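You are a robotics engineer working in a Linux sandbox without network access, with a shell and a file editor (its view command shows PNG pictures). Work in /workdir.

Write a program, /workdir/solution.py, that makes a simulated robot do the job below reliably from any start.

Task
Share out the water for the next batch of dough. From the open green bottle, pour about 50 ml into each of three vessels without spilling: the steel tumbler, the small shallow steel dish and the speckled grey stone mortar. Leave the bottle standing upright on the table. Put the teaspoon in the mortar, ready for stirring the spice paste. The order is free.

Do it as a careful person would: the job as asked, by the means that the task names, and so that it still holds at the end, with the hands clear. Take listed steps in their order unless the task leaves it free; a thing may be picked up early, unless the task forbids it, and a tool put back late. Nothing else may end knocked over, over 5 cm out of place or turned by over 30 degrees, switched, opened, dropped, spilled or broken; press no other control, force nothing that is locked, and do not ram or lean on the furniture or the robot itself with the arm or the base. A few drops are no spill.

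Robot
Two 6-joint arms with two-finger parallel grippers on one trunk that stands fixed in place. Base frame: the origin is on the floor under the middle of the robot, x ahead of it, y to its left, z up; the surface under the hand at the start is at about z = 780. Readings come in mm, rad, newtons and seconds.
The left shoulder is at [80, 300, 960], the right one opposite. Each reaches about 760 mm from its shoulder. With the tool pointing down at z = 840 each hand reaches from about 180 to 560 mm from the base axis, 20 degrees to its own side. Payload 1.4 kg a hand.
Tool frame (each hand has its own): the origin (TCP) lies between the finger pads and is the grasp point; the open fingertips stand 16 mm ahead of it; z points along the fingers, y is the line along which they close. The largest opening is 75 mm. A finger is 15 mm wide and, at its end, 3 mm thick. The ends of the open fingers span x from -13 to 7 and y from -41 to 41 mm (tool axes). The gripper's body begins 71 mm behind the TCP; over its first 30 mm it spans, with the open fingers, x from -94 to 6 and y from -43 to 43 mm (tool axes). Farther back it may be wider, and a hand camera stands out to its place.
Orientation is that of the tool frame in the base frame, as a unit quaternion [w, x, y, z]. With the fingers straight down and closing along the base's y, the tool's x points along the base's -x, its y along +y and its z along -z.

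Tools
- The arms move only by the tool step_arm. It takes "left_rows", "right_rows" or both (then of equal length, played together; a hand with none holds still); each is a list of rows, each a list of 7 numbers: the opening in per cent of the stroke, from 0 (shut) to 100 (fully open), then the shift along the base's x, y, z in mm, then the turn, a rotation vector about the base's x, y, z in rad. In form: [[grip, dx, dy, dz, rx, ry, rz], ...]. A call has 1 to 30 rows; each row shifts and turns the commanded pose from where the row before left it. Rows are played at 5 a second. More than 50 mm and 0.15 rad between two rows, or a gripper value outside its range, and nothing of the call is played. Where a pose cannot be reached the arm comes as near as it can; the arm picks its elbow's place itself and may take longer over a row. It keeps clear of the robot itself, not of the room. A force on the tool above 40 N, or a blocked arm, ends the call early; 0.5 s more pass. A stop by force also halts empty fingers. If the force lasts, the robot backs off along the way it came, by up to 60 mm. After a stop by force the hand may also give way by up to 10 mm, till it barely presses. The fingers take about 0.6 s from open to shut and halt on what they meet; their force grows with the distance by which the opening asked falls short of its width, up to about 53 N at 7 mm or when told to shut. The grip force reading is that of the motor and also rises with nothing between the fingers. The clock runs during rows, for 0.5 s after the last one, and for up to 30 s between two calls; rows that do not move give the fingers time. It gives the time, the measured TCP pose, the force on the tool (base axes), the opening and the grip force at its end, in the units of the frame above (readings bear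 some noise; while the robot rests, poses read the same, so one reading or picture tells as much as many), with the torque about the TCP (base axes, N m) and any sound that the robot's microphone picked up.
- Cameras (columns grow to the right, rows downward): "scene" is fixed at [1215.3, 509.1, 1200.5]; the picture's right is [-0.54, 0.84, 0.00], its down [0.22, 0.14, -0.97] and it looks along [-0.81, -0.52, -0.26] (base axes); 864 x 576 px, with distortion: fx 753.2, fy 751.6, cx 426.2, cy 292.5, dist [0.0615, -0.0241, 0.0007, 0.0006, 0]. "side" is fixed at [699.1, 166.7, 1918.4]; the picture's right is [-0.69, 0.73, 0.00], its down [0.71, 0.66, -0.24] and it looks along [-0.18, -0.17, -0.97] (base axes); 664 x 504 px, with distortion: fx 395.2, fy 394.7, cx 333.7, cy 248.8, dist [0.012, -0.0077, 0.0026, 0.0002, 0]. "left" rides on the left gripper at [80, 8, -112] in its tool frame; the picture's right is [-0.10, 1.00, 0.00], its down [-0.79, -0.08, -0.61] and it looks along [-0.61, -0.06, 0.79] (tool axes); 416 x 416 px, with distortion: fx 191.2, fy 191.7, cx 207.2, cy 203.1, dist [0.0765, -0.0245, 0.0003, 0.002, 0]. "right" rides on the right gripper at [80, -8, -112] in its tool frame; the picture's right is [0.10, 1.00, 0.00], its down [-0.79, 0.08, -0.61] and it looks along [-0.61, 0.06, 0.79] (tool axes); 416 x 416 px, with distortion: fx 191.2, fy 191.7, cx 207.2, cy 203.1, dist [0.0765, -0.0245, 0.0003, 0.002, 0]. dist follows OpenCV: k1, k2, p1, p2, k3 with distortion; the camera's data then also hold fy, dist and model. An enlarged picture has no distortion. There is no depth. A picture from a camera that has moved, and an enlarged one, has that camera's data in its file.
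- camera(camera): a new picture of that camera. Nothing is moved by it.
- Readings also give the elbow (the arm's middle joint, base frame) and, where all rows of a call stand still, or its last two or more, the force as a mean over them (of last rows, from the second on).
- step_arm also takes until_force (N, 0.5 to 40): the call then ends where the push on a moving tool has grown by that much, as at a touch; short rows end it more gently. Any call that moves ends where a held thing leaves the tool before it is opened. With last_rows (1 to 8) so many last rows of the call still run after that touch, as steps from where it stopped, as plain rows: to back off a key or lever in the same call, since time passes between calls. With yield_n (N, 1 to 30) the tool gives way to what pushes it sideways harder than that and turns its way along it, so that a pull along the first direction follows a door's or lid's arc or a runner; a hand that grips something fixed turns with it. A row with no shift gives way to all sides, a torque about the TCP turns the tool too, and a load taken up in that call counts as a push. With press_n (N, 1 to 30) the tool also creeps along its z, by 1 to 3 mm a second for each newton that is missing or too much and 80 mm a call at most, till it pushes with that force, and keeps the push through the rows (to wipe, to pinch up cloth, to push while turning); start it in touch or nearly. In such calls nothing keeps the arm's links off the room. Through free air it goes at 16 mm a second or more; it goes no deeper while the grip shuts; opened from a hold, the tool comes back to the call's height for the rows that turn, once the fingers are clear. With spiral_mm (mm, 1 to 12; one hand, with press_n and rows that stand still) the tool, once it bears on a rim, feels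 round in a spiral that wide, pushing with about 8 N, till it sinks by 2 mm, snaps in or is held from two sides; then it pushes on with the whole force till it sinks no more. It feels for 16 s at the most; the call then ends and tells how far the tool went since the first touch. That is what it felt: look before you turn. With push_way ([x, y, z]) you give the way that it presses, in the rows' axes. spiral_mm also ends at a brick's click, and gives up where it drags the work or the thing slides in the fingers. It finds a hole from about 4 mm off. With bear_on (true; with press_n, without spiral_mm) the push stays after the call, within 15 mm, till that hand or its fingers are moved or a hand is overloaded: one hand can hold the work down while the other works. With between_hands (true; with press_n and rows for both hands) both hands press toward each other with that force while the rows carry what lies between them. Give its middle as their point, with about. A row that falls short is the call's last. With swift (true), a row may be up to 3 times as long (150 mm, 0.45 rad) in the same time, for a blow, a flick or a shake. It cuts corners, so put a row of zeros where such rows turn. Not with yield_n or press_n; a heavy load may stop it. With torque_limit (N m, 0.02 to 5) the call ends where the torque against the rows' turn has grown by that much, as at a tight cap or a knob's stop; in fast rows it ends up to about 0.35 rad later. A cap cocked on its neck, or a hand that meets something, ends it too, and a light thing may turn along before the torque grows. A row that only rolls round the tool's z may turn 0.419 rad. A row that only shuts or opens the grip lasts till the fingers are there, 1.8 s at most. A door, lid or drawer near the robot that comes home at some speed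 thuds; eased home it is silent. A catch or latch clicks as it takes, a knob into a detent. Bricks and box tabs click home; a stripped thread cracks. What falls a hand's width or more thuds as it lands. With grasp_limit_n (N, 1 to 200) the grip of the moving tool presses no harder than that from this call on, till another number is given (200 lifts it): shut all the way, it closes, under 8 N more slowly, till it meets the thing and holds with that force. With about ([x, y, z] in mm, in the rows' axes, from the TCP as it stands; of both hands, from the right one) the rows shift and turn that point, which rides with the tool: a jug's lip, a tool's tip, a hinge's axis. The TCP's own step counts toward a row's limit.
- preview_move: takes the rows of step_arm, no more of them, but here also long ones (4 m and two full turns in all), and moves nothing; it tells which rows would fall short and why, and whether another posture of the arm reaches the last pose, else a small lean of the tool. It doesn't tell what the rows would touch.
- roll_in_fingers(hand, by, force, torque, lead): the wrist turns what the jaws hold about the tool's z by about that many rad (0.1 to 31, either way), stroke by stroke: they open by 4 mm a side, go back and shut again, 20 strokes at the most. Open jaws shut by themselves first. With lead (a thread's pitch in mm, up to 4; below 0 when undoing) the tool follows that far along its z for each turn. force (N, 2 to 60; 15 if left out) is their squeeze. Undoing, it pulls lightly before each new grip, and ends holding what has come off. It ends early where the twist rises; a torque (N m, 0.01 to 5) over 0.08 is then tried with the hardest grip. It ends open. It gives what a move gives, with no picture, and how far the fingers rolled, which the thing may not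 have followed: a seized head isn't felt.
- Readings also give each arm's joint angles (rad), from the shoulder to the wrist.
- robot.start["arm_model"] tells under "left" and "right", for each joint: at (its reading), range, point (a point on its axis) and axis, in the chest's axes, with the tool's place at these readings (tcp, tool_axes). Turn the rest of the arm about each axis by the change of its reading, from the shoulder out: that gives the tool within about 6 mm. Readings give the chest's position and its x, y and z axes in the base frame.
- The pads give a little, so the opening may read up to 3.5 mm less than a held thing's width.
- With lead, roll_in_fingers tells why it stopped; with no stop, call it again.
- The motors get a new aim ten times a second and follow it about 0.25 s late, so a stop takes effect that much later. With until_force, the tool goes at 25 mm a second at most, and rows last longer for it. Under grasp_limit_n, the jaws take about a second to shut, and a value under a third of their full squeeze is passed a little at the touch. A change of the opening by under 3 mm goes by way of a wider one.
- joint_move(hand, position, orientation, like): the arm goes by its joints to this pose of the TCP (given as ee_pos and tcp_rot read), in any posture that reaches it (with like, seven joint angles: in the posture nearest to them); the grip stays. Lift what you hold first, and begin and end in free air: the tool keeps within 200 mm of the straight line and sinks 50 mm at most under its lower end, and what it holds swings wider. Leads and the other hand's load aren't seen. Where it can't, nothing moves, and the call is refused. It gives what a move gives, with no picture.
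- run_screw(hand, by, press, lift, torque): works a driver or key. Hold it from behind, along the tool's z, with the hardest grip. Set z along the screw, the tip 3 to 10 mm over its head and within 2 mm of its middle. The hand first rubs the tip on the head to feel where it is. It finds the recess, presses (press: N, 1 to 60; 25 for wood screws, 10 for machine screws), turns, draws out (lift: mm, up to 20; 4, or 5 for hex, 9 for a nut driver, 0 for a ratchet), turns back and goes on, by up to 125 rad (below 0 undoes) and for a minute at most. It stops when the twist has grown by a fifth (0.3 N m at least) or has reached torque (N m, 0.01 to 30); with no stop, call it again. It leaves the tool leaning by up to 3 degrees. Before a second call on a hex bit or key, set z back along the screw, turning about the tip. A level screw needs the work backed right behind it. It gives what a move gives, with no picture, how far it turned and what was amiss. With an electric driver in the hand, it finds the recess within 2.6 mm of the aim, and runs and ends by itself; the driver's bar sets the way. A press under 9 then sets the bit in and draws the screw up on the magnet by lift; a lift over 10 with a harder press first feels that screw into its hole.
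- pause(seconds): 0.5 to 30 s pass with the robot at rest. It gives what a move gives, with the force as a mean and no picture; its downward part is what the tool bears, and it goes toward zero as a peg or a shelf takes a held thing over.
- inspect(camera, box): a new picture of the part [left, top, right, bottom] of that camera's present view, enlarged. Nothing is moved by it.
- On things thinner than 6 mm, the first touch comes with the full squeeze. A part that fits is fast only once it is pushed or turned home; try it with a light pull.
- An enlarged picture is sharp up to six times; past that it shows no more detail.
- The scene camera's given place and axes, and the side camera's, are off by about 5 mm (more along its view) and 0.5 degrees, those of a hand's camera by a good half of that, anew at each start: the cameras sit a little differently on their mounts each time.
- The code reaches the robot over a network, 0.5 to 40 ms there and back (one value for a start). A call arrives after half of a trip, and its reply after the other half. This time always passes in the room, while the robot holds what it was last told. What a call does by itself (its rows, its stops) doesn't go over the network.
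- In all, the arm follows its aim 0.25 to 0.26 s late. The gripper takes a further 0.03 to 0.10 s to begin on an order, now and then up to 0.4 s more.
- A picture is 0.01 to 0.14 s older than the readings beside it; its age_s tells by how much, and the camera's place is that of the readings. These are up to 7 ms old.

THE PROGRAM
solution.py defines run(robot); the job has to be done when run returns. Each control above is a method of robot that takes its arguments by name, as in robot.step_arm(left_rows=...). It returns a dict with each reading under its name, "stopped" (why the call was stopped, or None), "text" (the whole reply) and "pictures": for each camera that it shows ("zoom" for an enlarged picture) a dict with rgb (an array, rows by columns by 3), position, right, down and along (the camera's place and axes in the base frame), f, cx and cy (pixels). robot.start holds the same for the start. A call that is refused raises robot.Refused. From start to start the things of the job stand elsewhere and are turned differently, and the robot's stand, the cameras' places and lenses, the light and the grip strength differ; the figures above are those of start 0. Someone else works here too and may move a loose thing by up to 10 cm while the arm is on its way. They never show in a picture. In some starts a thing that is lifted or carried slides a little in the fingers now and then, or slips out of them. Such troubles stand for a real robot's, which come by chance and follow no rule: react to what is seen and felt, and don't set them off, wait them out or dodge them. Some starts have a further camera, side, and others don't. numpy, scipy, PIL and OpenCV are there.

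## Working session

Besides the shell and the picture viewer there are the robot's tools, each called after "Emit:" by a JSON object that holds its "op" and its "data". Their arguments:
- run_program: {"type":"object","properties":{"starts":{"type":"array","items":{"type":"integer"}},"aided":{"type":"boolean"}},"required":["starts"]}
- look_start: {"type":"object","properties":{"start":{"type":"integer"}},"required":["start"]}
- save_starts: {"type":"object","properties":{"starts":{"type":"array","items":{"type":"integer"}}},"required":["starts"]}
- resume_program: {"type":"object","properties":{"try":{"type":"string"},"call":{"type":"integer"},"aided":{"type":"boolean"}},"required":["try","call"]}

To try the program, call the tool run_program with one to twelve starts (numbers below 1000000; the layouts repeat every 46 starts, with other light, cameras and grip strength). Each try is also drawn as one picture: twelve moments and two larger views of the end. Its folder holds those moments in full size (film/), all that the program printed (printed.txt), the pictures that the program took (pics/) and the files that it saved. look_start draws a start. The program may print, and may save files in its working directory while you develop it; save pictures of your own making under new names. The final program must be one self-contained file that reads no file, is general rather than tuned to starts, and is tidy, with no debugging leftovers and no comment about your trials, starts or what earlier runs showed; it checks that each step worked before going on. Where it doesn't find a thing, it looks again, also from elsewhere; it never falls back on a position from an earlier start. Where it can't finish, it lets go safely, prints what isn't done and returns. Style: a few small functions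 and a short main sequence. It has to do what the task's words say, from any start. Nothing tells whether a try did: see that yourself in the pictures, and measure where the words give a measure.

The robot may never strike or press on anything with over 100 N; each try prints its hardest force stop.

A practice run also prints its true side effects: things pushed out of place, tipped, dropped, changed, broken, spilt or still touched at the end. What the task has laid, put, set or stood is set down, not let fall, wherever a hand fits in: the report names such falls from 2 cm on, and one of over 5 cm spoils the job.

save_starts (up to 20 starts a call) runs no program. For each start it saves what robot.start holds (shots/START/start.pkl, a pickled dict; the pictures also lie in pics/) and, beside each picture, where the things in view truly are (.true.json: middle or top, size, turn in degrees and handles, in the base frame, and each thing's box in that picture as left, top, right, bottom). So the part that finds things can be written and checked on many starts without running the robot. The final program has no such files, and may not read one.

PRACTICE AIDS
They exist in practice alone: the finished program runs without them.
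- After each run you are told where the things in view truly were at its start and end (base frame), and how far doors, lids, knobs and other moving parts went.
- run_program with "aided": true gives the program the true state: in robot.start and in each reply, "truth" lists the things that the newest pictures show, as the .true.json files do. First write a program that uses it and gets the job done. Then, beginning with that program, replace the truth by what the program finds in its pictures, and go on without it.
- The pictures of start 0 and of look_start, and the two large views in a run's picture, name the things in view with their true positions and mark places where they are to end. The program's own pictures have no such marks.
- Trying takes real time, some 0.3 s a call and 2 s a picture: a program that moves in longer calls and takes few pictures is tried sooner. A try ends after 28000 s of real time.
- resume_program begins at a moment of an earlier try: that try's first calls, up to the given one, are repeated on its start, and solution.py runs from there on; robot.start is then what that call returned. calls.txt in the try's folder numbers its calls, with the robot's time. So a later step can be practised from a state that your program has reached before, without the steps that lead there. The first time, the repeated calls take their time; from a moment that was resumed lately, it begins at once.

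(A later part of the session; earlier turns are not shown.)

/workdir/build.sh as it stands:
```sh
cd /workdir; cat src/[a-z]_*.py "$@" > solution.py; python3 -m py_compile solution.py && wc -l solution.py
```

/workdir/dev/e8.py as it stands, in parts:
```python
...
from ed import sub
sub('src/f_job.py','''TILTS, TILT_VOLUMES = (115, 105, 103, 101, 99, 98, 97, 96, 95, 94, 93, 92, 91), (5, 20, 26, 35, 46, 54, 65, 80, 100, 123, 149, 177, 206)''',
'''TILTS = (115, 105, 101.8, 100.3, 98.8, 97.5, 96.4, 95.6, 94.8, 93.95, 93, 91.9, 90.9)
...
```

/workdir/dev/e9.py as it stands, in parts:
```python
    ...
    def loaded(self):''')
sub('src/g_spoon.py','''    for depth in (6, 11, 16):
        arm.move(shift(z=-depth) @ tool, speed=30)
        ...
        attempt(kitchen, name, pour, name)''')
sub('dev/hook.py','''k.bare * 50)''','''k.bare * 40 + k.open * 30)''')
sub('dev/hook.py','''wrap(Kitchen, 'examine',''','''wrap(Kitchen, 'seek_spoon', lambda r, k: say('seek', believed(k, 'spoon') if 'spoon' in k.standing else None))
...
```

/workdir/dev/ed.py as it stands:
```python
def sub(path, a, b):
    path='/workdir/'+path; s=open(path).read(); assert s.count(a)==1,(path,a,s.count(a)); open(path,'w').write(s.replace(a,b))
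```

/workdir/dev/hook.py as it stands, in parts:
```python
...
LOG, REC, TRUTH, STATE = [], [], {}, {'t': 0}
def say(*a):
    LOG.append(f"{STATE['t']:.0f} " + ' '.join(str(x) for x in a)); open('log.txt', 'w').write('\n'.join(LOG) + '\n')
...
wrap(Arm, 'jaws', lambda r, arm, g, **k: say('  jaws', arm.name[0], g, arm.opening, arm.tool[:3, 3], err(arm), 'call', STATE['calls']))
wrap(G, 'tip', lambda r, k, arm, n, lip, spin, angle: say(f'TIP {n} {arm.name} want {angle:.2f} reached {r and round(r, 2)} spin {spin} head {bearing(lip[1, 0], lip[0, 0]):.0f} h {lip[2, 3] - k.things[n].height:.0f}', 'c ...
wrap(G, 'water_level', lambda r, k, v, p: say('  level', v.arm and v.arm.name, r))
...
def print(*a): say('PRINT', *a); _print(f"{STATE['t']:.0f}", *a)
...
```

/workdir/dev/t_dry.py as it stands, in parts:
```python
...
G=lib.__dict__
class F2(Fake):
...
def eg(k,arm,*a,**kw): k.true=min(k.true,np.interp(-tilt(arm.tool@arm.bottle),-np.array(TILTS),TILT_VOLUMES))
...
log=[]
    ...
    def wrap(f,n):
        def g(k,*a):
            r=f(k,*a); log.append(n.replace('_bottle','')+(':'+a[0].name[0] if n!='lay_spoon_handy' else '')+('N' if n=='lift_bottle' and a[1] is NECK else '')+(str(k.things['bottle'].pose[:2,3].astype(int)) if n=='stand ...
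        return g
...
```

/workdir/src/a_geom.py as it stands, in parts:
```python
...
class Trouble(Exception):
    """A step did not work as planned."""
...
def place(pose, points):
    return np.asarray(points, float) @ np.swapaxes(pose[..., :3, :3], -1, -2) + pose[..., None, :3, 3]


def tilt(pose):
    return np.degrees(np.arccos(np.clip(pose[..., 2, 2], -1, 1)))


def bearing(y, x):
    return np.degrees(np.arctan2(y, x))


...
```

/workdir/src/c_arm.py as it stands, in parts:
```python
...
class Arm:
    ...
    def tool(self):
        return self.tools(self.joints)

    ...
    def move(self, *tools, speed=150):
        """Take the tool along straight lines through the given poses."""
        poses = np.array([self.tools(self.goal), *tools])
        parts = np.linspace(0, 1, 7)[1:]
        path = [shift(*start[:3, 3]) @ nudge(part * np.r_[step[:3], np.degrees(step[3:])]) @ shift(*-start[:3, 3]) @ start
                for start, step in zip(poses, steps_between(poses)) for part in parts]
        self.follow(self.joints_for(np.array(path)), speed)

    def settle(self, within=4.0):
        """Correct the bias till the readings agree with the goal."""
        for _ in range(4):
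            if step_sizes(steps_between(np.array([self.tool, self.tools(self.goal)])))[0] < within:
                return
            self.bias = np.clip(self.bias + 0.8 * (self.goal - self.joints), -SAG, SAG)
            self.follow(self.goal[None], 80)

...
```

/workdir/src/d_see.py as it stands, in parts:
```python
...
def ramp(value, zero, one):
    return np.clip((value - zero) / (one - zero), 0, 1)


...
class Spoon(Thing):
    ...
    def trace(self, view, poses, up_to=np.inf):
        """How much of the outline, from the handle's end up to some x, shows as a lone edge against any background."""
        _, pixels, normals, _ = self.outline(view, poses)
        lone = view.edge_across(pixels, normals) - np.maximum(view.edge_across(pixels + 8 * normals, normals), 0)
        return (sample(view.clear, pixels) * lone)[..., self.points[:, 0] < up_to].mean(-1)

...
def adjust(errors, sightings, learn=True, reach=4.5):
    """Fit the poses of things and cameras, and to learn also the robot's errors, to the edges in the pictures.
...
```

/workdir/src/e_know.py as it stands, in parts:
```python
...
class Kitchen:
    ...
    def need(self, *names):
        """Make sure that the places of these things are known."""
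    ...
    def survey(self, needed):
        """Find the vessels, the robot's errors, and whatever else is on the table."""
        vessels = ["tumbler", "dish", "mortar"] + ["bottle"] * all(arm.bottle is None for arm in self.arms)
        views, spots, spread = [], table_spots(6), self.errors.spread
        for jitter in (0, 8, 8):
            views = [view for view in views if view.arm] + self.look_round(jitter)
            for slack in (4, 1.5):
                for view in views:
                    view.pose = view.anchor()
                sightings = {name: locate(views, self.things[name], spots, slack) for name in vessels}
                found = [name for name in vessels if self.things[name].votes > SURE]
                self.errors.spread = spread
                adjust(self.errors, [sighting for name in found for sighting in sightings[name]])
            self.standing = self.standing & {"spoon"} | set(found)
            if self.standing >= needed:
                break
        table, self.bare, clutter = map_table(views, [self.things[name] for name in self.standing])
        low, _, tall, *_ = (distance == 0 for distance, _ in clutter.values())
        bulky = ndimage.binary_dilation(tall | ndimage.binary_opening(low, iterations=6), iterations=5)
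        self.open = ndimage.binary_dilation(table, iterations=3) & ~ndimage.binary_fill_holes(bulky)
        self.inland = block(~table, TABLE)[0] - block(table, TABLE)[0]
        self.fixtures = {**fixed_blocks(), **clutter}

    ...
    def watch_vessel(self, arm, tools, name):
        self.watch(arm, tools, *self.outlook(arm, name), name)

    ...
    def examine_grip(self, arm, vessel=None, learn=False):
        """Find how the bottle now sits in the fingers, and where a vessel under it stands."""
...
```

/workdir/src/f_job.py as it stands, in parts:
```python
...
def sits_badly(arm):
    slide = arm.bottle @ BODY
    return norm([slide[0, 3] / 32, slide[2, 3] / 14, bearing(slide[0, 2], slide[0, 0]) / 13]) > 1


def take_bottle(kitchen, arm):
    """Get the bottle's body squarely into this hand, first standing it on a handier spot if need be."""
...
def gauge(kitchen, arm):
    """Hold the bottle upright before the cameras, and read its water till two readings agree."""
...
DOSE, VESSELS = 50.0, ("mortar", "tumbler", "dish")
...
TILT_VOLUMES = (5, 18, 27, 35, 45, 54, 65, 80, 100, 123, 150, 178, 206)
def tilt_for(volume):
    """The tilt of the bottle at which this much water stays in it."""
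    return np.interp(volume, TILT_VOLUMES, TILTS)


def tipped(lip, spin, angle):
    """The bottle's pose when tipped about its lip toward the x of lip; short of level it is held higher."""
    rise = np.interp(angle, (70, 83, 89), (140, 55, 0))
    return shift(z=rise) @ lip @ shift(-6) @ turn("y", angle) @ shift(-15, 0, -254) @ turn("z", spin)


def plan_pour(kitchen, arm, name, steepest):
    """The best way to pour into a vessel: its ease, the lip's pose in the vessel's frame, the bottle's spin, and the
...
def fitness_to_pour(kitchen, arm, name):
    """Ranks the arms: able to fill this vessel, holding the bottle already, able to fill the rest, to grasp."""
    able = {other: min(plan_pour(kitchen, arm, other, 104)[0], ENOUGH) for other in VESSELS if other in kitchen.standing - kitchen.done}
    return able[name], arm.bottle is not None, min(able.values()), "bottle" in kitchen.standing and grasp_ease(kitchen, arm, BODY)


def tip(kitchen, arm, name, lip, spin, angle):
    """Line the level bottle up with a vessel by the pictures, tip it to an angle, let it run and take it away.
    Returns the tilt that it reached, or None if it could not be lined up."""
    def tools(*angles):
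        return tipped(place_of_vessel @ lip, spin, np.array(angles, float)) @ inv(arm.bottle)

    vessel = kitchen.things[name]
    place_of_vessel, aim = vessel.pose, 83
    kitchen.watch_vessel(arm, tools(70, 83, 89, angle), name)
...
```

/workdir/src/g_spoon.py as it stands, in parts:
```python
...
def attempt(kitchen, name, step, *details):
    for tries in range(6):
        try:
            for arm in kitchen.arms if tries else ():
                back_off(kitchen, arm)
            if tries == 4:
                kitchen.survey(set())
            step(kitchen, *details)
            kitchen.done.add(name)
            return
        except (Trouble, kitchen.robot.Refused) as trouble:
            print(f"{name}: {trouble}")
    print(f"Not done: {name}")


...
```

```bash
cd /workdir; cat > dev/t_sim.py <<'E'
import numpy as np, sys
TILTS = (115, 105, 101.8, 100.3, 98.8, 97.5, 96.4, 95.6, 94.8, 93.95, 93, 91.9, 90.9)
TV = (5, 18, 27, 35, 45, 54, 65, 80, 100, 123, 150, 178, 206)
tf=lambda v: np.interp(v,TV,TILTS)
R=np.random.default_rng(1)
def left(water,trace,lead,ahead=0.3,k=1,p=1.5,dt=0.1):
    t,a=np.transpose(trace)
    for th in np.interp(np.arange(t[0]+dt/2,t[-1]+ahead,dt),t,a):
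        water=water-dt*k*np.interp(water,(20,100),(1.2,5.2))*np.maximum(th+lead-tf(water),0)**p
    return water
def trial(P):
    V=181.; g=V+R.normal()*1.2; out=[]; goes=0; k=np.exp(R.normal()*.2); common=R.normal()*.25; p=R.choice([1.2,1.5,2])
    for vessel in range(3):
        base=0.7+common+R.normal()*.25*(1+(vessel==2)); V0=V; target=g-50; lead=0.7; first=True
        for _ in range(10):
            if g<target+P['acc']: break
            true=base+R.normal()*(.16 if R.random()<.85 else .4)
            caution=P['c1'] if first else P['c0']
            L=lead+caution; goal=target+P['aim']; aim=89; lag=R.normal()*.6; th=89-.3; trace=[(0,th)]
            while len(trace)<40:
                now=left(g,trace,L,0.65)
                if now<goal: break
                short=min(tf(goal)+P['end'],tf(now)+1.6)-L-th
                step=0 if short<.25 else max(min(short,1),short-P['first'])
                aim+=step
                if step and aim+lag-th>R.uniform(.1,.7): th=aim+lag-R.uniform(0,.25)
                trace.append((trace[-1][0]+.5+.2*max(1,np.ceil(step/.68)),th))
            V=left(V,trace,true,k=k,p=p); goes+=1
            g2=V+R.normal()*(1.3 if V>45 else 2.5)
            leads=lead+np.linspace(-2,2,41)
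            lead=leads[(((left(g,trace,leads)-g2)/P['gn'])**2+((leads-lead)/(P['s0']+caution/2))**2).argmin()]
            g=g2; first=False
        out.append(V0-V)
    return out+[goes]
base=dict(acc=5,aim=0,c1=1.0,c0=0.15,end=.8,first=1.8,gn=3,s0=.2)
for ch in eval(sys.argv[1]):
    P={**base,**ch}; r=np.array([trial(P) for _ in range(250)]); d=r[:,:3]
    print(ch,'mean',d.mean(0).round(1),'sd',d.std(0).round(1),'>8: %.1f%% >10: %.1f%% >15: %.1f%%'%tuple(100*(np.abs(d-50)>x).any(1).mean() for x in (8,10,15)),'goes %.1f'%r[:,3].mean(),flush=True)
E
time python3 dev/t_sim.py "[{},{'end':.4},{'end':1.2},{'c0':.3},{'c0':.3,'end':1.2},{'c1':.7},{'c1':1.4},{'acc':4,'c0':.3},{'c0':0,'aim':3}]"
```

```text
{} mean [50.2 49.9 48.8] sd [4.1 4.  3. ] >8: 10.4% >10: 5.6% >15: 0.8% goes 6.1
{'end': 0.4} mean [50.8 49.9 48.7] sd [5.5 4.2 2.7] >8: 13.6% >10: 9.6% >15: 2.0% goes 6.3
{'end': 1.2} mean [50.2 49.9 48.8] sd [4.4 3.9 2.6] >8: 9.6% >10: 5.6% >15: 0.8% goes 5.9
{'c0': 0.3} mean [49.6 49.3 48.5] sd [5.  3.3 2.6] >8: 8.8% >10: 4.8% >15: 1.6% goes 6.6
{'c0': 0.3, 'end': 1.2} mean [48.9 49.5 48.6] sd [3.5 3.4 2.7] >8: 4.8% >10: 2.8% >15: 1.2% goes 6.6
{'c1': 0.7} mean [50.3 50.2 48.8] sd [4.6 4.1 2.8] >8: 12.4% >10: 7.6% >15: 1.6% goes 5.5
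{'c1': 1.4} mean [50.8 50.1 49. ] sd [4.8 4.3 2.6] >8: 12.0% >10: 8.0% >15: 2.0% goes 6.5
{'acc': 4, 'c0': 0.3} mean [49.7 49.6 49.2] sd [4.1 3.1 2.4] >8: 5.2% >10: 2.8% >15: 1.6% goes 7.2
{'c0': 0, 'aim': 3} mean [49.9 49.2 47.2] sd [4.8 3.4 2.3] >8: 11.2% >10: 5.2% >15: 1.2% goes 7.1
real	3m55.445s
user	3m35.891s
sys	0m0.281s
```

```bash
cd /workdir; python3 - <<'E'
s=open('dev/t_sim.py').read()
s=s.replace("goal=target+P['aim']","goal=target+P['aim']+P['frac']*max(g-target-10,0); cur=g")
s=s.replace("now=left(g,trace,L,0.65)","cur=left(cur,trace[-2:],L,0) if len(trace)>1 else g; now=left(cur,trace[-1:],L,0.65)")
s=s.replace("base=dict(","base=dict(frac=0,").replace("range(250)","range(500)").replace("dt=0.1)","dt=0.14)")
open('dev/t_sim.py','w').write(s)
E
(python3 dev/t_sim.py "[{'end':1.2,'frac':.35,'c0':0,'c1':.4},{'end':1.2,'frac':.5,'c0':0,'c1':.2},{'end':1.2,'frac':.25,'c0':0.15,'c1':.6},{'end':1.2,'frac':.35,'c0':0.1,'c1':.4,'acc':4}]" > /tmp/a.txt &
python3 dev/t_sim.py "[{'end':1.6,'frac':.35,'c0':0,'c1':.4},{'end':1.2,'frac':.45,'c0':0,'c1':0},{'end':1.2,'frac':.45,'c0':0,'c1':0,'s0':.3},{'end':1.6,'frac':.45,'c0':0,'c1':0,'s0':.3,'acc':4,'aim':1}]"; wait; cat /tmp/a.txt)
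```

```text
{'end': 1.6, 'frac': 0.35, 'c0': 0, 'c1': 0.4} mean [50.3 50.4 49.3] sd [4.  3.6 2.6] >8: 7.6% >10: 3.0% >15: 0.0% goes 6.9
{'end': 1.2, 'frac': 0.45, 'c0': 0, 'c1': 0} mean [50.2 49.7 49.2] sd [4.  3.4 2.8] >8: 7.4% >10: 4.0% >15: 0.6% goes 7.3
{'end': 1.2, 'frac': 0.45, 'c0': 0, 'c1': 0, 's0': 0.3} mean [50.5 49.6 49.1] sd [3.9 3.4 2.9] >8: 6.0% >10: 3.0% >15: 0.4% goes 7.2
{'end': 1.6, 'frac': 0.45, 'c0': 0, 'c1': 0, 's0': 0.3, 'acc': 4, 'aim': 1} mean [51.2 50.3 49.1] sd [4.  3.1 2.7] >8: 8.4% >10: 4.0% >15: 0.4% goes 7.7
{'end': 1.2, 'frac': 0.35, 'c0': 0, 'c1': 0.4} mean [50.1 49.8 49. ] sd [3.5 3.3 2.8] >8: 5.4% >10: 1.6% >15: 0.0% goes 7.2
{'end': 1.2, 'frac': 0.5, 'c0': 0, 'c1': 0.2} mean [50.  49.7 48.9] sd [3.8 3.4 2.8] >8: 7.6% >10: 2.2% >15: 0.2% goes 8.0
{'end': 1.2, 'frac': 0.25, 'c0': 0.15, 'c1': 0.6} mean [49.5 49.  49.2] sd [3.4 3.2 2.7] >8: 5.0% >10: 1.6% >15: 0.2% goes 7.3
{'end': 1.2, 'frac': 0.35, 'c0': 0.1, 'c1': 0.4, 'acc': 4} mean [50.2 49.9 49.2] sd [3.6 2.8 2.4] >8: 3.4% >10: 2.0% >15: 0.0% goes 7.8
```

```bash
cd /workdir; cp -r src src_old4; python3 - <<'E'
s=open('src/f_job.py').read()
a=s.index('def tip(kitchen')
s=s[:a]+'''def let_run(arm, tools, water, goal, lead):
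    """Tip the level bottle in steps till the reckoned water is down to a goal. Returns the times and the tool's poses."""
    aim, left, times, poses = 89, water, [], []
    while left > goal and len(times) < 30:
        short = min(tilt_for(goal) + 1.2, tilt_for(left) + 1.6) - lead - tilt(arm.tool @ arm.bottle)
        aim = min(aim + max(min(short, 1), short - 1.8) * (short > 0.25), tilt_for(goal) + 4)
        arm.move(*tools(aim), speed=18)
        times.append(arm.reading["t"])
        poses.append(arm.tool)
        left = water_left(water, times, tilt(poses @ arm.bottle), lead, 0.7)
    return times, poses


def tip(kitchen, arm, name, lip, spin, goal, lead):
    """Line the level bottle up with a vessel by the pictures, let it run and take it away.
    Returns the times and tilts that it went through, or None if it could not be lined up."""
    def tools(*angles):
        return tipped(place_of_vessel @ lip, spin, np.array(angles, float)) @ inv(arm.bottle)

    vessel = kitchen.things[name]
    place_of_vessel, aim = vessel.pose, 83
    kitchen.watch_vessel(arm, tools(70, 83, 89, tilt_for(goal)), name)
    arm.settle(8)
    try:
        for _ in range(4):
            arm.move(*tools(aim), speed=90)
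            arm.settle(3.5)
            kitchen.examine_grip(arm, name, learn=name not in kitchen.leads)
            miss = norm(place(arm.tool @ arm.bottle - tipped(vessel.pose @ lip, spin, aim), [(0, 0, 254)]))
            if miss > 35 or sits_badly(arm):
                return None
            place_of_vessel = vessel.pose
            if aim == 89 and miss < 8:
                break
            aim = 89
        else:
            return None
        water, kitchen.water = kitchen.water, None
        times, poses = let_run(arm, tools, water, goal, lead)
        arm.move(*tools(89), speed=50)
        kitchen.examine_grip(arm)
        return times, tilt(poses @ arm.bottle)
    finally:
        if not arm.slipped:
            arm.move(*tools(min(aim, 88), 83, 70), speed=120)


def pour(kitchen, name):
    """Pour one dose in a few goes, each of some two thirds of what is still due. The water read after each go tells
    by how much the bottle's true tilt leads the reckoned one, for as long as the arm keeps to that posture."""
    kitchen.need(name, *["bottle"] * all(arm.bottle is None for arm in kitchen.arms))
    arm = max(kitchen.arms, key=lambda arm: fitness_to_pour(kitchen, arm, name))
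    for _ in range(10):
        take_bottle(kitchen, arm)
        water = kitchen.water = kitchen.water or gauge(kitchen, arm)
        due = water - kitchen.targets.setdefault(name, max(water - DOSE, 14))
        if due < 4.5:
            return
        room, lip, spin, joints = plan_pour(kitchen, arm, name, tilt_for(water - due) + 2)
        if room < 3:
            raise Trouble(f"no room to pour into the {name}")
        lead, posture = kitchen.leads.get(name, (0.7, np.inf))
        doubt = 0.1 + 0.3 * ramp(np.abs(joints - posture).max(), 5, 45)
        course = tip(kitchen, arm, name, lip, spin, water - min(due, 3.5 + 0.65 * due), lead + doubt)
        if course:
            kitchen.water, leads = gauge(kitchen, arm), lead + np.linspace(-2, 2, 81)
            misfits = np.hypot((water_left(water, *course, leads, 0.35) - kitchen.water) / 3, (leads - lead) / (0.15 + doubt))
            kitchen.leads[name] = leads[misfits.argmin()], joints
    raise Trouble(f"the {name} did not get its full share")
'''
s=s.replace('''def tipped(lip''','''def water_left(water, times, tilts, lead, longer):
    """What stays in the bottle after it went through these tilts, each truly lead degrees more, and kept the last
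    some seconds longer. As over a weir, the flow grows with the tilt beyond that at which the water rests."""
    for angle in np.interp(np.arange(times[0] + 0.05, times[-1] + longer, 0.1), times, tilts):
        water = water - 0.1 * np.interp(water, (20, 100), (1.2, 5.2)) * np.maximum(angle + lead - tilt_for(water), 0) ** 1.5
    return water


def tipped(lip''')
open('src/f_job.py','w').write(s)
s=open('src/g_spoon.py').read()
s=s.replace("for tries in range(6):","for tries in range(10):").replace("if tries == 4:","if tries in (4, 7):")
open('src/g_spoon.py','w').write(s)
s=open('dev/hook.py').read()
a=s.index("wrap(G, 'tip'"); b=s.index("\n",a)
s=s[:a]+'''wrap(G, 'let_run', lambda r, arm, tools, water, goal, lead: STATE.update(water=water))
wrap(G, 'tip', lambda r, k, arm, n, lip, spin, goal, lead: say(f'TIP {n} {arm.name} goal {goal:.1f} lead {lead:.2f} spin {spin} head {bearing(lip[1, 0], lip[0, 0]):.0f} h {lip[2, 3] - k.things[n].height:.0f}', r and f"from {STATE['water']:.1f} model {water_left(STATE['water'], *r, lead, 0.35):.1f} course {np.round(np.array(r[0]) - r[0][0], 1).tolist()} {np.round(r[1], 2).tolist()}", 'call', STATE['calls']) or STATE['brief'].append(n[0] + ('x' if r is None else '')))'''+s[b:]
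open('dev/hook.py','w').write(s)
E
cat dev/t_dry.py | head -60; sh build.sh dev/hook.py; python3 dev/t_dry.py 2 2>&1 | tail -20
```

```text
import lib, t_plan
from t_plan import *
G=lib.__dict__
class F2(Fake):
    def step_arm(s,left_rows=None,right_rows=None,**kw):
        super().step_arm(left_rows,right_rows)
        for h,rows in(('left',left_rows),('right',right_rows)):
            if rows:
                g=rows[-1][0]
                if g>0: s.r[h+'_opening']=g*.75
                elif 'grasp_limit_n' in kw: z=s.r[h+'_ee_pos'][2]-780; s.r[h+'_opening']=6 if z<50 else 70 if z<200 else 32
                a=[a for a in K.arms if a.name==h][0]; a.reading=s.r
                o=K.other(a); b=a.loaded_balls(a.joints); g=gap_between(b,o.loaded_balls(o.joints))
                if g<20: import traceback; print(h,round(g),[f.name for f in traceback.extract_stack()][-7:-1],a.tool[:3,3],K.other(a).tool[:3,3],K.other(a).joints)
                s.low=min(s.low,g); s.n+=1
        s.r['stopped']=None
        return s.r
t_plan.Fake=F2
Kitchen.picture=lambda *a,**k:[]
Kitchen.examine=lambda *a:0.
def eg(k,arm,*a,**kw): k.true=min(k.true,np.interp(-tilt(arm.tool@arm.bottle),-np.array(TILTS),TILT_VOLUMES))
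Kitchen.examine_grip=eg; Kitchen.true=181
Kitchen.pictures=lambda k,*a,**kw:[0,0] if kw else []
G['water_level']=lambda k,*a:np.interp(k.true,LEVEL_VOLUMES,LEVELS)
G['best_slide']=lambda g,s:g
def sim(k):
    for idle in k.arms: k.watch_vessel(idle, idle.tools(idle.mirrored(PARK))[None], "mortar")
    return True
G['spoon_in_mortar']=sim
log=[]
_f=Arm.follow
def fo(a,path,speed=150):
    if a.loaded:
        p=a.tools(blend(np.vstack([a.goal,path]),np.linspace(0,len(path),30)))[:,:3,3]; k='spoon' if a.spoon is not None else 'bottle'
        h,e=STAT.get(k,(0,999)); STAT[k]=(max(h,int(p[:,2].max()-TABLE)),min(e,int(K.inland[cell_of(p[:,0],p[:,1])].min())))
    _f(a,path,speed)
Arm.follow=fo; STAT={}
for n in('lift_bottle','stand_bottle','lift_spoon','lay_spoon_handy'):
    def wrap(f,n):
        def g(k,*a):
            r=f(k,*a); log.append(n.replace('_bottle','')+(':'+a[0].name[0] if n!='lay_spoon_handy' else '')+('N' if n=='lift_bottle' and a[1] is NECK else '')+(str(k.things['bottle'].pose[:2,3].astype(int)) if n=='stand_bottle' else '')); return r
        return g
    G[n]=wrap(G[n],n)
for s in [int(x) for x in sys.argv[1:]] or range(36):
    K=kitchen_for(s); K.robot.low=999; K.robot.n=0; t0=time.time(); log.clear(); STAT.clear()
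    G['Kitchen']=lambda r:K; G['Kitchen'].need=Kitchen.need
    G['run'](K.robot); print(s,f'sim {K.robot.t:.0f}s calls {K.robot.n} cpu {time.time()-t0:.0f} gap {K.robot.low:.0f}',STAT,*log,flush=True)
1572 solution.py
    ~~~~~~~~^^^^^^^^^
  File "/workdir/src/g_spoon.py", line 259, in run
    attempt(kitchen, name, pour, name)
    ~~~~~~~^^^^^^^^^^^^^^^^^^^^^^^^^^^
  File "/workdir/src/g_spoon.py", line 244, in attempt
    kitchen.survey(set())
    ~~~~~~~~~~~~~~^^^^^^^
  File "/workdir/src/e_know.py", line 147, in survey
    adjust(self.errors, [sighting for name in found for sighting in sightings[name]])
    ~~~~~~^^^^^^^^^^^^^^^^^^^^^^^^^^^^^^^^^^^^^^^^^^^^^^^^^^^^^^^^^^^^^^^^^^^^^^^^^^^
  File "/workdir/src/d_see.py", line 225, in adjust
    levers, values = dict(zip(bodies, np.transpose(levers, (1, 2, 0)))), np.zeros(count)
                                      ~~~~~~~~~~~~^^^^^^^^^^^^^^^^^^^
    return _wrapfunc(a, 'transpose', axes)
    return _wrapit(obj, method, *args, **kwds)
    result = getattr(arr, method)(*args, **kwds)
ValueError: axes don't match array
```

```bash
cd /workdir; python3 - <<'E'
import sys; sys.path.insert(0,'dev')
from ed import sub
sub('src/e_know.py','''                self.errors.spread = spread
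                adjust(self.errors, [sighting for name in found for sighting in sightings[name]])
''','''                self.errors.spread = spread
                if found:
                    adjust(self.errors, [sighting for name in found for sighting in sightings[name]])
''')
sub('dev/t_dry.py','''def eg(k,arm,*a,**kw): k.true=min(k.true,np.interp(-tilt(arm.tool@arm.bottle),-np.array(TILTS),TILT_VOLUMES))
''','''def eg(k,arm,*a,**kw): pass
_lr=let_run
def lr(arm,*a):
    t,p=_lr(arm,*a); K.true=water_left(K.true,t,tilt(p@arm.bottle),0.5,.35); log.append(round(K.true)); return t,p
G['let_run']=lr
''')
sub('dev/t_dry.py',"s.r['stopped']=None","s.r['stopped']=None; s.r['t']=s.t")
sub('dev/t_dry.py',"K.robot.n=0;","K.robot.n=0; K.true=181;")
E
sh build.sh dev/hook.py; python3 dev/t_dry.py 2 7 2>&1 | tail -20
```

```text
1573 solution.py
2 sim 301s calls 192 cpu 29 gap 60 {'bottle': (322, -45), 'spoon': (338, 33)} lift:r 158 137 130 108 88 82 50 36 stand:r[416 128] lift_spoon:r lay_spoon_handy lift_spoon:r
7 sim 298s calls 166 cpu 27 gap 45 {'bottle': (322, 52), 'spoon': (237, 24)} lift:l 158 137 130 108 88 82 50 36 stand:l[463 151] lift_spoon:r
```

Emit:
{"op": "run_program", "data": {"starts": [8,11,14,15,16,20,21,25,26,27,30,32], "aided": true}}

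```text
start 8: the program ran to its end; ended at 465 s after 370 calls; force stops 0; side effects: none; picture: runs/017_start8/film.png
truly, at the start (base frame, mm): green water bottle middle [540.0, -167.0, 907.0], turned -121.0 degrees; steel tumbler middle [690.0, -169.0, 828.0], turned 72.0 degrees; small steel dish middle [451.0, 96.0, 795.0], turned 76.0 degrees; mortar middle [458.0, -346.0, 825.0], turned -10.0 degrees; work table top [805.0, 350.0, 780.0], turned -90.0 degrees; teaspoon middle [294.0, -181.0, 787.0], turned 138.0 degrees; bottle cap middle [330.0, -40.0, 789.0], turned -90.0 degrees; striped board middle [672.0, 359.0, 788.0], turned -73.0 degrees; hanging ring middle [622.0, 513.0, 785.0], turned to -0.4 degrees (shut -1.0, open 100.0); dough strand middle [710.0, 355.0, 798.0]; kitchen scale tare button middle [654.0, -455.0, 799.0], slid to -0.0 (shut 0.0, open 2.0); dough scrap middle [726.0, 84.0, 794.0]; dough lump middle [780.0, 138.0, 812.0]; steel mixing bowl middle [785.0, 98.0, 821.0], turned -90.0 degrees
truly, at the end (base frame, mm): green water bottle middle [343.0, 206.0, 907.0], turned -91.0 degrees; steel tumbler middle [690.0, -169.0, 828.0], turned 72.0 degrees; small steel dish middle [451.0, 96.0, 795.0], turned 76.0 degrees; mortar middle [458.0, -346.0, 825.0], turned -10.0 degrees; work table top [805.0, 350.0, 780.0], turned -90.0 degrees; teaspoon middle [457.0, -384.0, 858.0], turned 88.0 degrees
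truly, parts that move: hanging ring turns from -1 (shut) to 100 (open) degrees: -0.4 at the start, -0.4 to -0.4 on the way, -0.4 at the end; kitchen scale tare button slides from 0 (shut) to 2 (open) mm: -0 at the start, -0 to -0 on the way, -0 at the end
465 real 1660 p c Lr 180 m 150 m 137 m 133 t 105 t 89 t 83 d 48 d 36 Sr in=True

start 11: the program ran to its end; ended at 482 s after 378 calls; force stops 0; side effects: none; picture: runs/017_start11/film.png
truly, at the start (base frame, mm): green water bottle middle [411.0, -15.0, 907.0], turned 88.0 degrees; steel tumbler middle [601.0, -225.0, 828.0], turned -133.0 degrees; small steel dish middle [524.0, 70.0, 795.0], turned -85.0 degrees; mortar middle [412.0, -445.0, 825.0], turned 18.0 degrees; work table top [805.0, 350.0, 780.0], turned -90.0 degrees; teaspoon middle [324.0, -229.0, 787.0], turned 88.0 degrees; bottle cap middle [330.0, -40.0, 789.0], turned -90.0 degrees; striped board middle [672.0, 359.0, 788.0], turned -73.0 degrees; kitchen scale tare button middle [654.0, -455.0, 799.0], slid to -0.0 (shut 0.0, open 2.0); hanging ring middle [622.0, 513.0, 785.0], turned to -0.4 degrees (shut -1.0, open 100.0); dough strand middle [710.0, 355.0, 798.0]; kitchen scale middle [740.0, -400.0, 789.0], turned -90.0 degrees; dough scrap middle [726.0, 84.0, 794.0]; dough lump middle [780.0, 138.0, 812.0]; steel mixing bowl middle [785.0, 98.0, 821.0], turned -90.0 degrees
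truly, at the end (base frame, mm): green water bottle middle [350.0, 140.0, 907.0], turned 99.0 degrees; steel tumbler middle [601.0, -225.0, 828.0], turned -133.0 degrees; small steel dish middle [524.0, 70.0, 795.0], turned -85.0 degrees; mortar middle [412.0, -445.0, 825.0], turned 18.0 degrees; work table top [805.0, 350.0, 780.0], turned -90.0 degrees; teaspoon middle [441.0, -427.0, 856.0], turned -151.0 degrees
truly, parts that move: kitchen scale tare button slides from 0 (shut) to 2 (open) mm: -0 at the start, -0 to -0 on the way, -0 at the end; hanging ring turns from -1 (shut) to 100 (open) degrees: -0.4 at the start, -0.4 to -0.4 on the way, -0.4 at the end
482 real 1615 p c Lr 180 m 157 m 134 t 109 t 91 t 84 d 51 Lr d 34 Sr in=True

start 14: the program ran to its end; ended at 487 s after 381 calls; force stops 0; side effects: none; picture: runs/017_start14/film.png
truly, at the start (base frame, mm): green water bottle middle [452.0, -117.0, 907.0], turned 10.0 degrees; steel tumbler middle [563.0, -189.0, 828.0], turned 24.0 degrees; small steel dish middle [412.0, 140.0, 795.0], turned -74.0 degrees; mortar middle [534.0, -422.0, 825.0], turned -113.0 degrees; work table top [805.0, 350.0, 780.0], turned -90.0 degrees; teaspoon middle [294.0, -398.0, 787.0], turned 127.0 degrees; bottle cap middle [330.0, -40.0, 789.0], turned -90.0 degrees; striped board middle [672.0, 359.0, 788.0], turned -73.0 degrees; kitchen scale tare button middle [654.0, -455.0, 799.0], slid to -0.0 (shut 0.0, open 2.0); hanging ring middle [622.0, 513.0, 785.0], turned to -0.4 degrees (shut -1.0, open 100.0); dough strand middle [710.0, 355.0, 798.0]; kitchen scale middle [740.0, -400.0, 789.0], turned -90.0 degrees; dough scrap middle [726.0, 84.0, 794.0]; dough lump middle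 [780.0, 138.0, 812.0]; steel mixing bowl middle [785.0, 98.0, 821.0], turned -90.0 degrees
truly, at the end (base frame, mm): green water bottle middle [575.0, -7.0, 907.0], turned 40.0 degrees; steel tumbler middle [563.0, -189.0, 828.0], turned 24.0 degrees; small steel dish middle [412.0, 140.0, 795.0], turned -74.0 degrees; mortar middle [534.0, -422.0, 825.0], turned -113.0 degrees; work table top [805.0, 350.0, 780.0], turned -90.0 degrees; teaspoon middle [570.0, -422.0, 857.0], turned -179.0 degrees
truly, parts that move: kitchen scale tare button slides from 0 (shut) to 2 (open) mm: -0 at the start, -0 to -0 on the way, -0 at the end; hanging ring turns from -1 (shut) to 100 (open) degrees: -0.4 at the start, -0.4 to -0.4 on the way, -0.4 at the end
487 real 1597 p c Lr 186 m 155 m 139 t 116 t 100 t 90 d 64 d 48 d 34 Sr in=True

start 15: the program ran to its end; ended at 470 s after 362 calls; force stops 0; side effects: none; picture: runs/017_start15/film.png
truly, at the start (base frame, mm): green water bottle middle [472.0, -185.0, 907.0], turned -147.0 degrees; steel tumbler middle [717.0, -163.0, 828.0], turned -139.0 degrees; small steel dish middle [529.0, -22.0, 795.0], turned -43.0 degrees; mortar middle [432.0, -421.0, 825.0], turned -171.0 degrees; work table top [805.0, 300.0, 780.0], turned -90.0 degrees; teaspoon middle [332.0, -263.0, 787.0], turned -177.0 degrees; bottle cap middle [330.0, -90.0, 789.0], turned -90.0 degrees; striped board middle [672.0, 309.0, 788.0], turned -73.0 degrees; dough strand middle [710.0, 305.0, 798.0]; kitchen scale tare button middle [654.0, -505.0, 799.0], slid to -0.0 (shut 0.0, open 2.0); kitchen scale middle [740.0, -450.0, 789.0], turned -90.0 degrees; dough scrap middle [726.0, 34.0, 794.0]; dough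 lump middle [780.0, 88.0, 812.0]; dough ring middle [824.0, 369.0, 786.0]; dough ring middle [828.0, 344.0, 786.0]; dough ring middle [822.0, 393.0, 786.0]
truly, at the end (base frame, mm): green water bottle middle [374.0, 62.0, 907.0], turned -84.0 degrees; steel tumbler middle [717.0, -163.0, 828.0], turned -139.0 degrees; small steel dish middle [529.0, -22.0, 795.0], turned -43.0 degrees; mortar middle [432.0, -421.0, 825.0], turned -171.0 degrees; work table top [805.0, 300.0, 780.0], turned -90.0 degrees; teaspoon middle [451.0, -458.0, 859.0], turned 119.0 degrees; pail lid middle [600.0, 720.0, 1048.0], turned -90.0 degrees
truly, parts that move: kitchen scale tare button slides from 0 (shut) to 2 (open) mm: -0 at the start, -0 to -0 on the way, -0 at the end
470 real 1683 p c Lr 183 m 160 m 139 m 132 t 107 t 87 t 84 d 54 d 37 Sr in=True

start 16: the program ran to its end; ended at 482 s after 389 calls; force stops 0; side effects: none; picture: runs/017_start16/film.png
truly, at the start (base frame, mm): green water bottle middle [438.0, -232.0, 907.0], turned 162.0 degrees; steel tumbler middle [541.0, -223.0, 828.0], turned 108.0 degrees; small steel dish middle [483.0, -46.0, 795.0], turned 20.0 degrees; mortar middle [495.0, -399.0, 825.0], turned 162.0 degrees; work table top [805.0, 300.0, 780.0], turned -90.0 degrees; teaspoon middle [286.0, -308.0, 787.0], turned -129.0 degrees; striped board middle [672.0, 309.0, 788.0], turned -73.0 degrees; kitchen scale tare button middle [654.0, -505.0, 799.0], slid to -0.0 (shut 0.0, open 2.0); dough strand middle [710.0, 305.0, 798.0]; bottle cap middle [330.0, -90.0, 789.0], turned -90.0 degrees; kitchen scale middle [740.0, -450.0, 789.0], turned -90.0 degrees; dough scrap middle [726.0, 34.0, 794.0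]; dough lump middle [780.0, 88.0, 812.0]; dough ring middle [824.0, 369.0, 786.0]; dough ring middle [828.0, 344.0, 786.0]; dough ring middle [822.0, 393.0, 786.0]
truly, at the end (base frame, mm): green water bottle middle [357.0, 88.0, 907.0], turned -124.0 degrees; steel tumbler middle [541.0, -223.0, 828.0], turned 108.0 degrees; small steel dish middle [483.0, -46.0, 795.0], turned 20.0 degrees; mortar middle [495.0, -399.0, 825.0], turned 162.0 degrees; work table top [805.0, 300.0, 780.0], turned -90.0 degrees; teaspoon middle [507.0, -435.0, 857.0], turned 102.0 degrees; pail lid middle [600.0, 720.0, 1048.0], turned -90.0 degrees
truly, parts that move: kitchen scale tare button slides from 0 (shut) to 2 (open) mm: -0 at the start, -0 to -0 on the way, -0 at the end
482 real 1761 p c Lr 185 m 176 m 155 m 136 t 119 t 100 t 87 d 56 d 39 Sr in=True

start 20: the program ran to its end; ended at 471 s after 362 calls; force stops 0; side effects: none; picture: runs/017_start20/film.png
truly, at the start (base frame, mm): green water bottle middle [441.0, -129.0, 907.0], turned 173.0 degrees; steel tumbler middle [673.0, -151.0, 828.0], turned 63.0 degrees; small steel dish middle [527.0, 15.0, 795.0], turned 128.0 degrees; mortar middle [459.0, -533.0, 825.0], turned -151.0 degrees; work table top [805.0, 300.0, 780.0], turned -90.0 degrees; teaspoon middle [468.0, -388.0, 787.0], turned 176.0 degrees; bottle cap middle [330.0, -90.0, 789.0], turned -90.0 degrees; striped board middle [672.0, 309.0, 788.0], turned -73.0 degrees; dough strand middle [710.0, 305.0, 798.0]; kitchen scale tare button middle [654.0, -505.0, 799.0], slid to -0.0 (shut 0.0, open 2.0); kitchen scale middle [740.0, -450.0, 789.0], turned -90.0 degrees; dough scrap middle [726.0, 34.0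, 794.0]; dough ring middle [824.0, 369.0, 786.0]; dough ring middle [828.0, 344.0, 786.0]; dough lump middle [780.0, 88.0, 812.0]; dough ring middle [822.0, 393.0, 786.0]
truly, at the end (base frame, mm): green water bottle middle [396.0, 110.0, 907.0], turned 178.0 degrees; steel tumbler middle [673.0, -151.0, 828.0], turned 63.0 degrees; small steel dish middle [527.0, 15.0, 795.0], turned 128.0 degrees; mortar middle [459.0, -533.0, 825.0], turned -151.0 degrees; work table top [805.0, 300.0, 780.0], turned -90.0 degrees; teaspoon middle [482.0, -499.0, 859.0], turned -121.0 degrees; pail lid middle [600.0, 720.0, 1048.0], turned -90.0 degrees
truly, parts that move: kitchen scale tare button slides from 0 (shut) to 2 (open) mm: -0 at the start, -0 to -0 on the way, -0 at the end
471 real 1689 p c Lr 183 m 167 m 147 m 134 t 107 t 91 t 84 d 59 d 37 Sr in=True

start 21: the program ran to its end; ended at 533 s after 419 calls; force stops 0; side effects: none; picture: runs/017_start21/film.png
truly, at the start (base frame, mm): green water bottle middle [366.0, -75.0, 907.0], turned -56.0 degrees; steel tumbler middle [567.0, -199.0, 828.0], turned -120.0 degrees; small steel dish middle [512.0, -42.0, 795.0], turned 47.0 degrees; mortar middle [363.0, -482.0, 825.0], turned 140.0 degrees; teaspoon middle [403.0, -331.0, 787.0], turned 164.0 degrees; striped board middle [622.0, 359.0, 788.0], turned -73.0 degrees; kitchen scale tare button middle [604.0, -455.0, 799.0], slid to -0.0 (shut 0.0, open 2.0); dough strand middle [660.0, 355.0, 798.0]; hanging ring middle [572.0, 513.0, 785.0], turned to -0.4 degrees (shut -1.0, open 100.0); bottle cap middle [280.0, -40.0, 789.0], turned -90.0 degrees; kitchen scale middle [690.0, -400.0, 789.0], turned -90.0 degrees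; dough scrap middle [676.0, 84.0, 794.0]; dough lump middle [730.0, 138.0, 812.0]; steel mixing bowl middle [735.0, 98.0, 821.0], turned -90.0 degrees; dough ring middle [778.0, 394.0, 786.0]; dough ring middle [785.0, 371.0, 786.0]
truly, at the end (base frame, mm): green water bottle middle [472.0, 129.0, 907.0], turned -79.0 degrees; steel tumbler middle [567.0, -199.0, 828.0], turned -120.0 degrees; small steel dish middle [512.0, -42.0, 795.0], turned 47.0 degrees; mortar middle [363.0, -482.0, 825.0], turned 140.0 degrees; teaspoon middle [381.0, -450.0, 857.0], turned -119.0 degrees; pail lid middle [550.0, 770.0, 1048.0], turned -90.0 degrees
truly, parts that move: kitchen scale tare button slides from 0 (shut) to 2 (open) mm: -0 at the start, -0 to -0 on the way, -0 at the end; hanging ring turns from -1 (shut) to 100 (open) degrees: -0.4 at the start, -0.4 to -0.4 on the way, -0.4 at the end
533 real 1849 p c Lr 184 m 158 m 139 m 137 t 105 t 92 t 92 t 85 d 49 d 33 Sr in=True

start 25: the program ran to its end; ended at 514 s after 417 calls; force stops 0; side effects: none; picture: runs/017_start25/film.png
truly, at the start (base frame, mm): green water bottle middle [398.0, -225.0, 907.0], turned 173.0 degrees; steel tumbler middle [656.0, -229.0, 828.0], turned -166.0 degrees; small steel dish middle [429.0, -29.0, 795.0], turned 68.0 degrees; mortar middle [515.0, -279.0, 825.0], turned 90.0 degrees; work table top [805.0, 350.0, 780.0], turned -90.0 degrees; teaspoon middle [288.0, -156.0, 787.0], turned -117.0 degrees; kitchen scale tare button middle [654.0, -455.0, 799.0], slid to -0.0 (shut 0.0, open 2.0); striped board middle [672.0, 359.0, 788.0], turned -73.0 degrees; hanging ring middle [622.0, 513.0, 785.0], turned to -0.4 degrees (shut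 -1.0, open 100.0); dough strand middle [710.0, 355.0, 798.0]; bottle cap middle [330.0, -40.0, 789.0], turned -90.0 degrees; kitchen scale middle [740.0, -400.0, 789.0], turned -90.0 degrees; dough scrap middle [726.0, 84.0, 794.0]; dough lump middle [780.0, 138.0, 812.0]; steel mixing bowl middle [785.0, 98.0, 821.0], turned -90.0 degrees
truly, at the end (base frame, mm): green water bottle middle [394.0, 140.0, 907.0], turned 175.0 degrees; steel tumbler middle [656.0, -229.0, 828.0], turned -166.0 degrees; small steel dish middle [429.0, -29.0, 795.0], turned 68.0 degrees; mortar middle [515.0, -279.0, 825.0], turned 90.0 degrees; work table top [805.0, 350.0, 780.0], turned -90.0 degrees; teaspoon middle [553.0, -279.0, 857.0], turned 178.0 degrees
truly, parts that move: kitchen scale tare button slides from 0 (shut) to 2 (open) mm: -0 at the start, -0 to -0 on the way, -0 at the end; hanging ring turns from -1 (shut) to 100 (open) degrees: -0.4 at the start, -0.4 to -0.4 on the way, -0.4 at the end
514 real 1839 p c Lr 183 m 156 m 140 m 135 t 118 t 96 t 86 d 57 d 42 d 22 Sr in=True

start 26: the program ran to its end; ended at 1096 s after 859 calls; force stops 0; side effects: none; picture: runs/017_start26/film.png
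truly, at the start (base frame, mm): green water bottle middle [411.0, -142.0, 907.0], turned -165.0 degrees; steel tumbler middle [586.0, -127.0, 828.0], turned -41.0 degrees; small steel dish middle [391.0, 57.0, 795.0], turned 165.0 degrees; mortar middle [456.0, -530.0, 825.0], turned 52.0 degrees; work table top [805.0, 300.0, 780.0], turned -90.0 degrees; teaspoon middle [321.0, -264.0, 787.0], turned -99.0 degrees; bottle cap middle [330.0, -90.0, 789.0], turned -90.0 degrees; striped board middle [672.0, 309.0, 788.0], turned -73.0 degrees; hanging ring middle [622.0, 463.0, 785.0], turned to -0.4 degrees (shut -1.0, open 100.0); dough strand middle [710.0, 305.0, 798.0]; kitchen scale tare button middle [654.0, -505.0, 799.0], slid to -0.0 (shut 0.0, open 2.0); kitchen scale middle [740.0, -450.0, 789.0], turned -90.0 degrees; dough scrap middle [726.0, 34.0, 794.0]; dough lump middle [780.0, 88.0, 812.0]; dough ring middle [824.0, 369.0, 786.0]; dough ring middle [828.0, 344.0, 786.0]
truly, at the end (base frame, mm): green water bottle middle [545.0, 8.0, 907.0], turned 95.0 degrees; steel tumbler middle [586.0, -127.0, 828.0], turned -41.0 degrees; small steel dish middle [391.0, 57.0, 795.0], turned 165.0 degrees; mortar middle [456.0, -530.0, 825.0], turned 52.0 degrees; work table top [805.0, 300.0, 780.0], turned -90.0 degrees; teaspoon middle [481.0, -500.0, 858.0], turned -130.0 degrees; pail lid middle [600.0, 720.0, 1048.0], turned -90.0 degrees
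truly, parts that move: hanging ring turns from -1 (shut) to 100 (open) degrees: -0.4 at the start, -0.4 to -0.4 on the way, -0.4 at the end; kitchen scale tare button slides from 0 (shut) to 2 (open) mm: -0 at the start, -0 to -0 on the way, -0 at the end
130 mortar: the right arm was stopped (stopped in row 1 (right hand): the arm was blocked; the commanded pose is now the measured one)
141 mortar: the right arm was stopped (stopped in row 1 (right hand): the arm was blocked; the commanded pose is now the measured one)
163 mortar: the right arm was stopped (stopped in row 6 (right hand): the arm was blocked; the commanded pose is now the measured one)
174 mortar: the right arm was stopped (stopped in row 1 (right hand): the arm was blocked; the commanded pose is now the measured one)
222 mortar: the right arm was stopped (stopped in row 1 (right hand): the arm was blocked; the commanded pose is now the measured one)
233 mortar: the right arm was stopped (stopped in row 5 (right hand): the arm was blocked; the commanded pose is now the measured one)
246 mortar: the right arm was stopped (stopped in row 1 (right hand): the arm was blocked; the commanded pose is now the measured one)
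298 mortar: the right arm was stopped (stopped in row 4 (right hand): the arm was blocked; the commanded pose is now the measured one)
828 spoon: the fingers missed the spoon
864 spoon: the fingers missed the spoon
900 spoon: the fingers missed the spoon
937 spoon: the fingers missed the spoon
1019 spoon: the fingers missed the spoon
1096 real 2426 p c Lr 177 m 146 m 132 m 127 Lr t 93 t 83 t 74 dx Lr d 41 d 25 Lr Sr in=True

start 27: the program ran to its end; ended at 656 s after 518 calls; force stops 0; side effects: none; picture: runs/017_start27/film.png
truly, at the start (base frame, mm): green water bottle middle [427.0, -229.0, 907.0], turned -165.0 degrees; steel tumbler middle [607.0, -109.0, 828.0], turned 169.0 degrees; small steel dish middle [458.0, 97.0, 795.0], turned 33.0 degrees; mortar middle [407.0, -483.0, 825.0], turned 154.0 degrees; work table top [805.0, 350.0, 780.0], turned -90.0 degrees; teaspoon middle [311.0, -234.0, 787.0], turned -74.0 degrees; kitchen scale tare button middle [654.0, -455.0, 799.0], slid to -0.0 (shut 0.0, open 2.0); kitchen scale middle [740.0, -400.0, 789.0], turned -90.0 degrees; striped board middle [672.0, 359.0, 788.0], turned -73.0 degrees; bottle cap middle [330.0, -40.0, 789.0], turned -90.0 degrees; hanging ring middle [622.0, 513.0, 785.0], turned to -0.4 degrees (shut -1.0, open 100.0); dough strand middle [710.0, 355.0, 798.0]; dough scrap middle [726.0, 84.0, 794.0]; dough lump middle [780.0, 138.0, 812.0]; steel mixing bowl middle [785.0, 98.0, 821.0], turned -90.0 degrees
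truly, at the end (base frame, mm): green water bottle middle [350.0, 230.0, 907.0], turned -139.0 degrees; steel tumbler middle [607.0, -109.0, 828.0], turned 169.0 degrees; small steel dish middle [458.0, 97.0, 795.0], turned 33.0 degrees; mortar middle [407.0, -483.0, 825.0], turned 154.0 degrees; work table top [805.0, 350.0, 780.0], turned -90.0 degrees; teaspoon middle [434.0, -458.0, 857.0], turned -134.0 degrees
truly, parts that move: kitchen scale tare button slides from 0 (shut) to 2 (open) mm: -0 at the start, -0 to -0 on the way, -0 at the end; hanging ring turns from -1 (shut) to 100 (open) degrees: -0.4 at the start, -0.4 to -0.4 on the way, -0.4 at the end
573 spoon: the fingers missed the spoon
587 spoon: the spoon has been moved
656 real 1998 p c Lr 184 m 165 mx Lr m 142 m 140 m 135 t 111 t 95 t 85 d 55 d 37 Lr Sr in=True

start 30: the program ran to its end; ended at 202 s after 125 calls; force stops 0; side effects: none; picture: runs/017_start30/film.png
truly, at the start (base frame, mm): green water bottle middle [404.0, -205.0, 907.0], turned 95.0 degrees; steel tumbler middle [682.0, -135.0, 828.0], turned -104.0 degrees; small steel dish middle [432.0, 38.0, 795.0], turned -64.0 degrees; mortar middle [484.0, -394.0, 825.0], turned -40.0 degrees; work table top [805.0, 350.0, 780.0], turned -90.0 degrees; teaspoon middle [320.0, -358.0, 787.0], turned -77.0 degrees; kitchen scale tare button middle [654.0, -455.0, 799.0], slid to -0.0 (shut 0.0, open 2.0); striped board middle [672.0, 359.0, 788.0], turned -73.0 degrees; hanging ring middle [622.0, 513.0, 785.0], turned to -0.4 degrees (shut -1.0, open 100.0); dough strand middle [710.0, 355.0, 798.0]; bottle cap middle [330.0, -40.0, 789.0], turned -90.0 degrees; kitchen scale middle [740.0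, -400.0, 789.0], turned -90.0 degrees; dough scrap middle [726.0, 84.0, 794.0]; dough lump middle [780.0, 138.0, 812.0]; steel mixing bowl middle [785.0, 98.0, 821.0], turned -90.0 degrees
truly, at the end (base frame, mm): green water bottle middle [545.0, -107.0, 907.0], turned 139.0 degrees; steel tumbler middle [682.0, -135.0, 828.0], turned -104.0 degrees; small steel dish middle [432.0, 38.0, 795.0], turned -64.0 degrees; mortar middle [484.0, -394.0, 825.0], turned -40.0 degrees; work table top [805.0, 350.0, 780.0], turned -90.0 degrees; teaspoon middle [518.0, -416.0, 859.0], turned 150.0 degrees
truly, parts that move: kitchen scale tare button slides from 0 (shut) to 2 (open) mm: -0 at the start, -0 to -0 on the way, -0 at the end; hanging ring turns from -1 (shut) to 100 (open) degrees: -0.4 at the start, -0.4 to -0.4 on the way, -0.4 at the end
202 real 423 p c Lr 10 Sr in=True

start 32: the program ran to its end; ended at 467 s after 365 calls; force stops 0; side effects: none; picture: runs/017_start32/film.png
truly, at the start (base frame, mm): green water bottle middle [325.0, -86.0, 907.0], turned -162.0 degrees; steel tumbler middle [560.0, -166.0, 828.0], turned -175.0 degrees; small steel dish middle [343.0, 149.0, 795.0], turned -47.0 degrees; mortar middle [470.0, -311.0, 825.0], turned -26.0 degrees; work table top [755.0, 400.0, 780.0], turned -90.0 degrees; teaspoon middle [335.0, -276.0, 787.0], turned -102.0 degrees; kitchen scale tare button middle [604.0, -405.0, 799.0], slid to -0.0 (shut 0.0, open 2.0); striped board middle [622.0, 409.0, 788.0], turned -73.0 degrees; dough strand middle [660.0, 405.0, 798.0]; kitchen scale middle [690.0, -350.0, 789.0], turned -90.0 degrees; bottle cap middle [280.0, 10.0, 789.0], turned -90.0 degrees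; hanging ring middle [572.0, 563.0, 785.0], turned to -0.4 degrees (shut -1.0, open 100.0); dough scrap middle [676.0, 134.0, 794.0]; dough lump middle [730.0, 188.0, 812.0]; steel mixing bowl middle [735.0, 148.0, 821.0], turned -90.0 degrees; dough ring middle [785.0, 421.0, 786.0]
truly, at the end (base frame, mm): green water bottle middle [486.0, -37.0, 907.0], turned 158.0 degrees; steel tumbler middle [560.0, -166.0, 828.0], turned -175.0 degrees; small steel dish middle [343.0, 149.0, 795.0], turned -47.0 degrees; mortar middle [470.0, -311.0, 825.0], turned -26.0 degrees; work table top [755.0, 400.0, 780.0], turned -90.0 degrees; teaspoon middle [475.0, -351.0, 859.0], turned 104.0 degrees
truly, parts that move: kitchen scale tare button slides from 0 (shut) to 2 (open) mm: -0 at the start, -0 to -0 on the way, -0 at the end; hanging ring turns from -1 (shut) to 100 (open) degrees: -0.4 at the start, -0.4 to -0.4 on the way, -0.4 at the end
467 real 1662 p c Lr 181 m 156 m 139 m 131 t 108 t 87 t 81 d 48 d 32 Sr in=True
```

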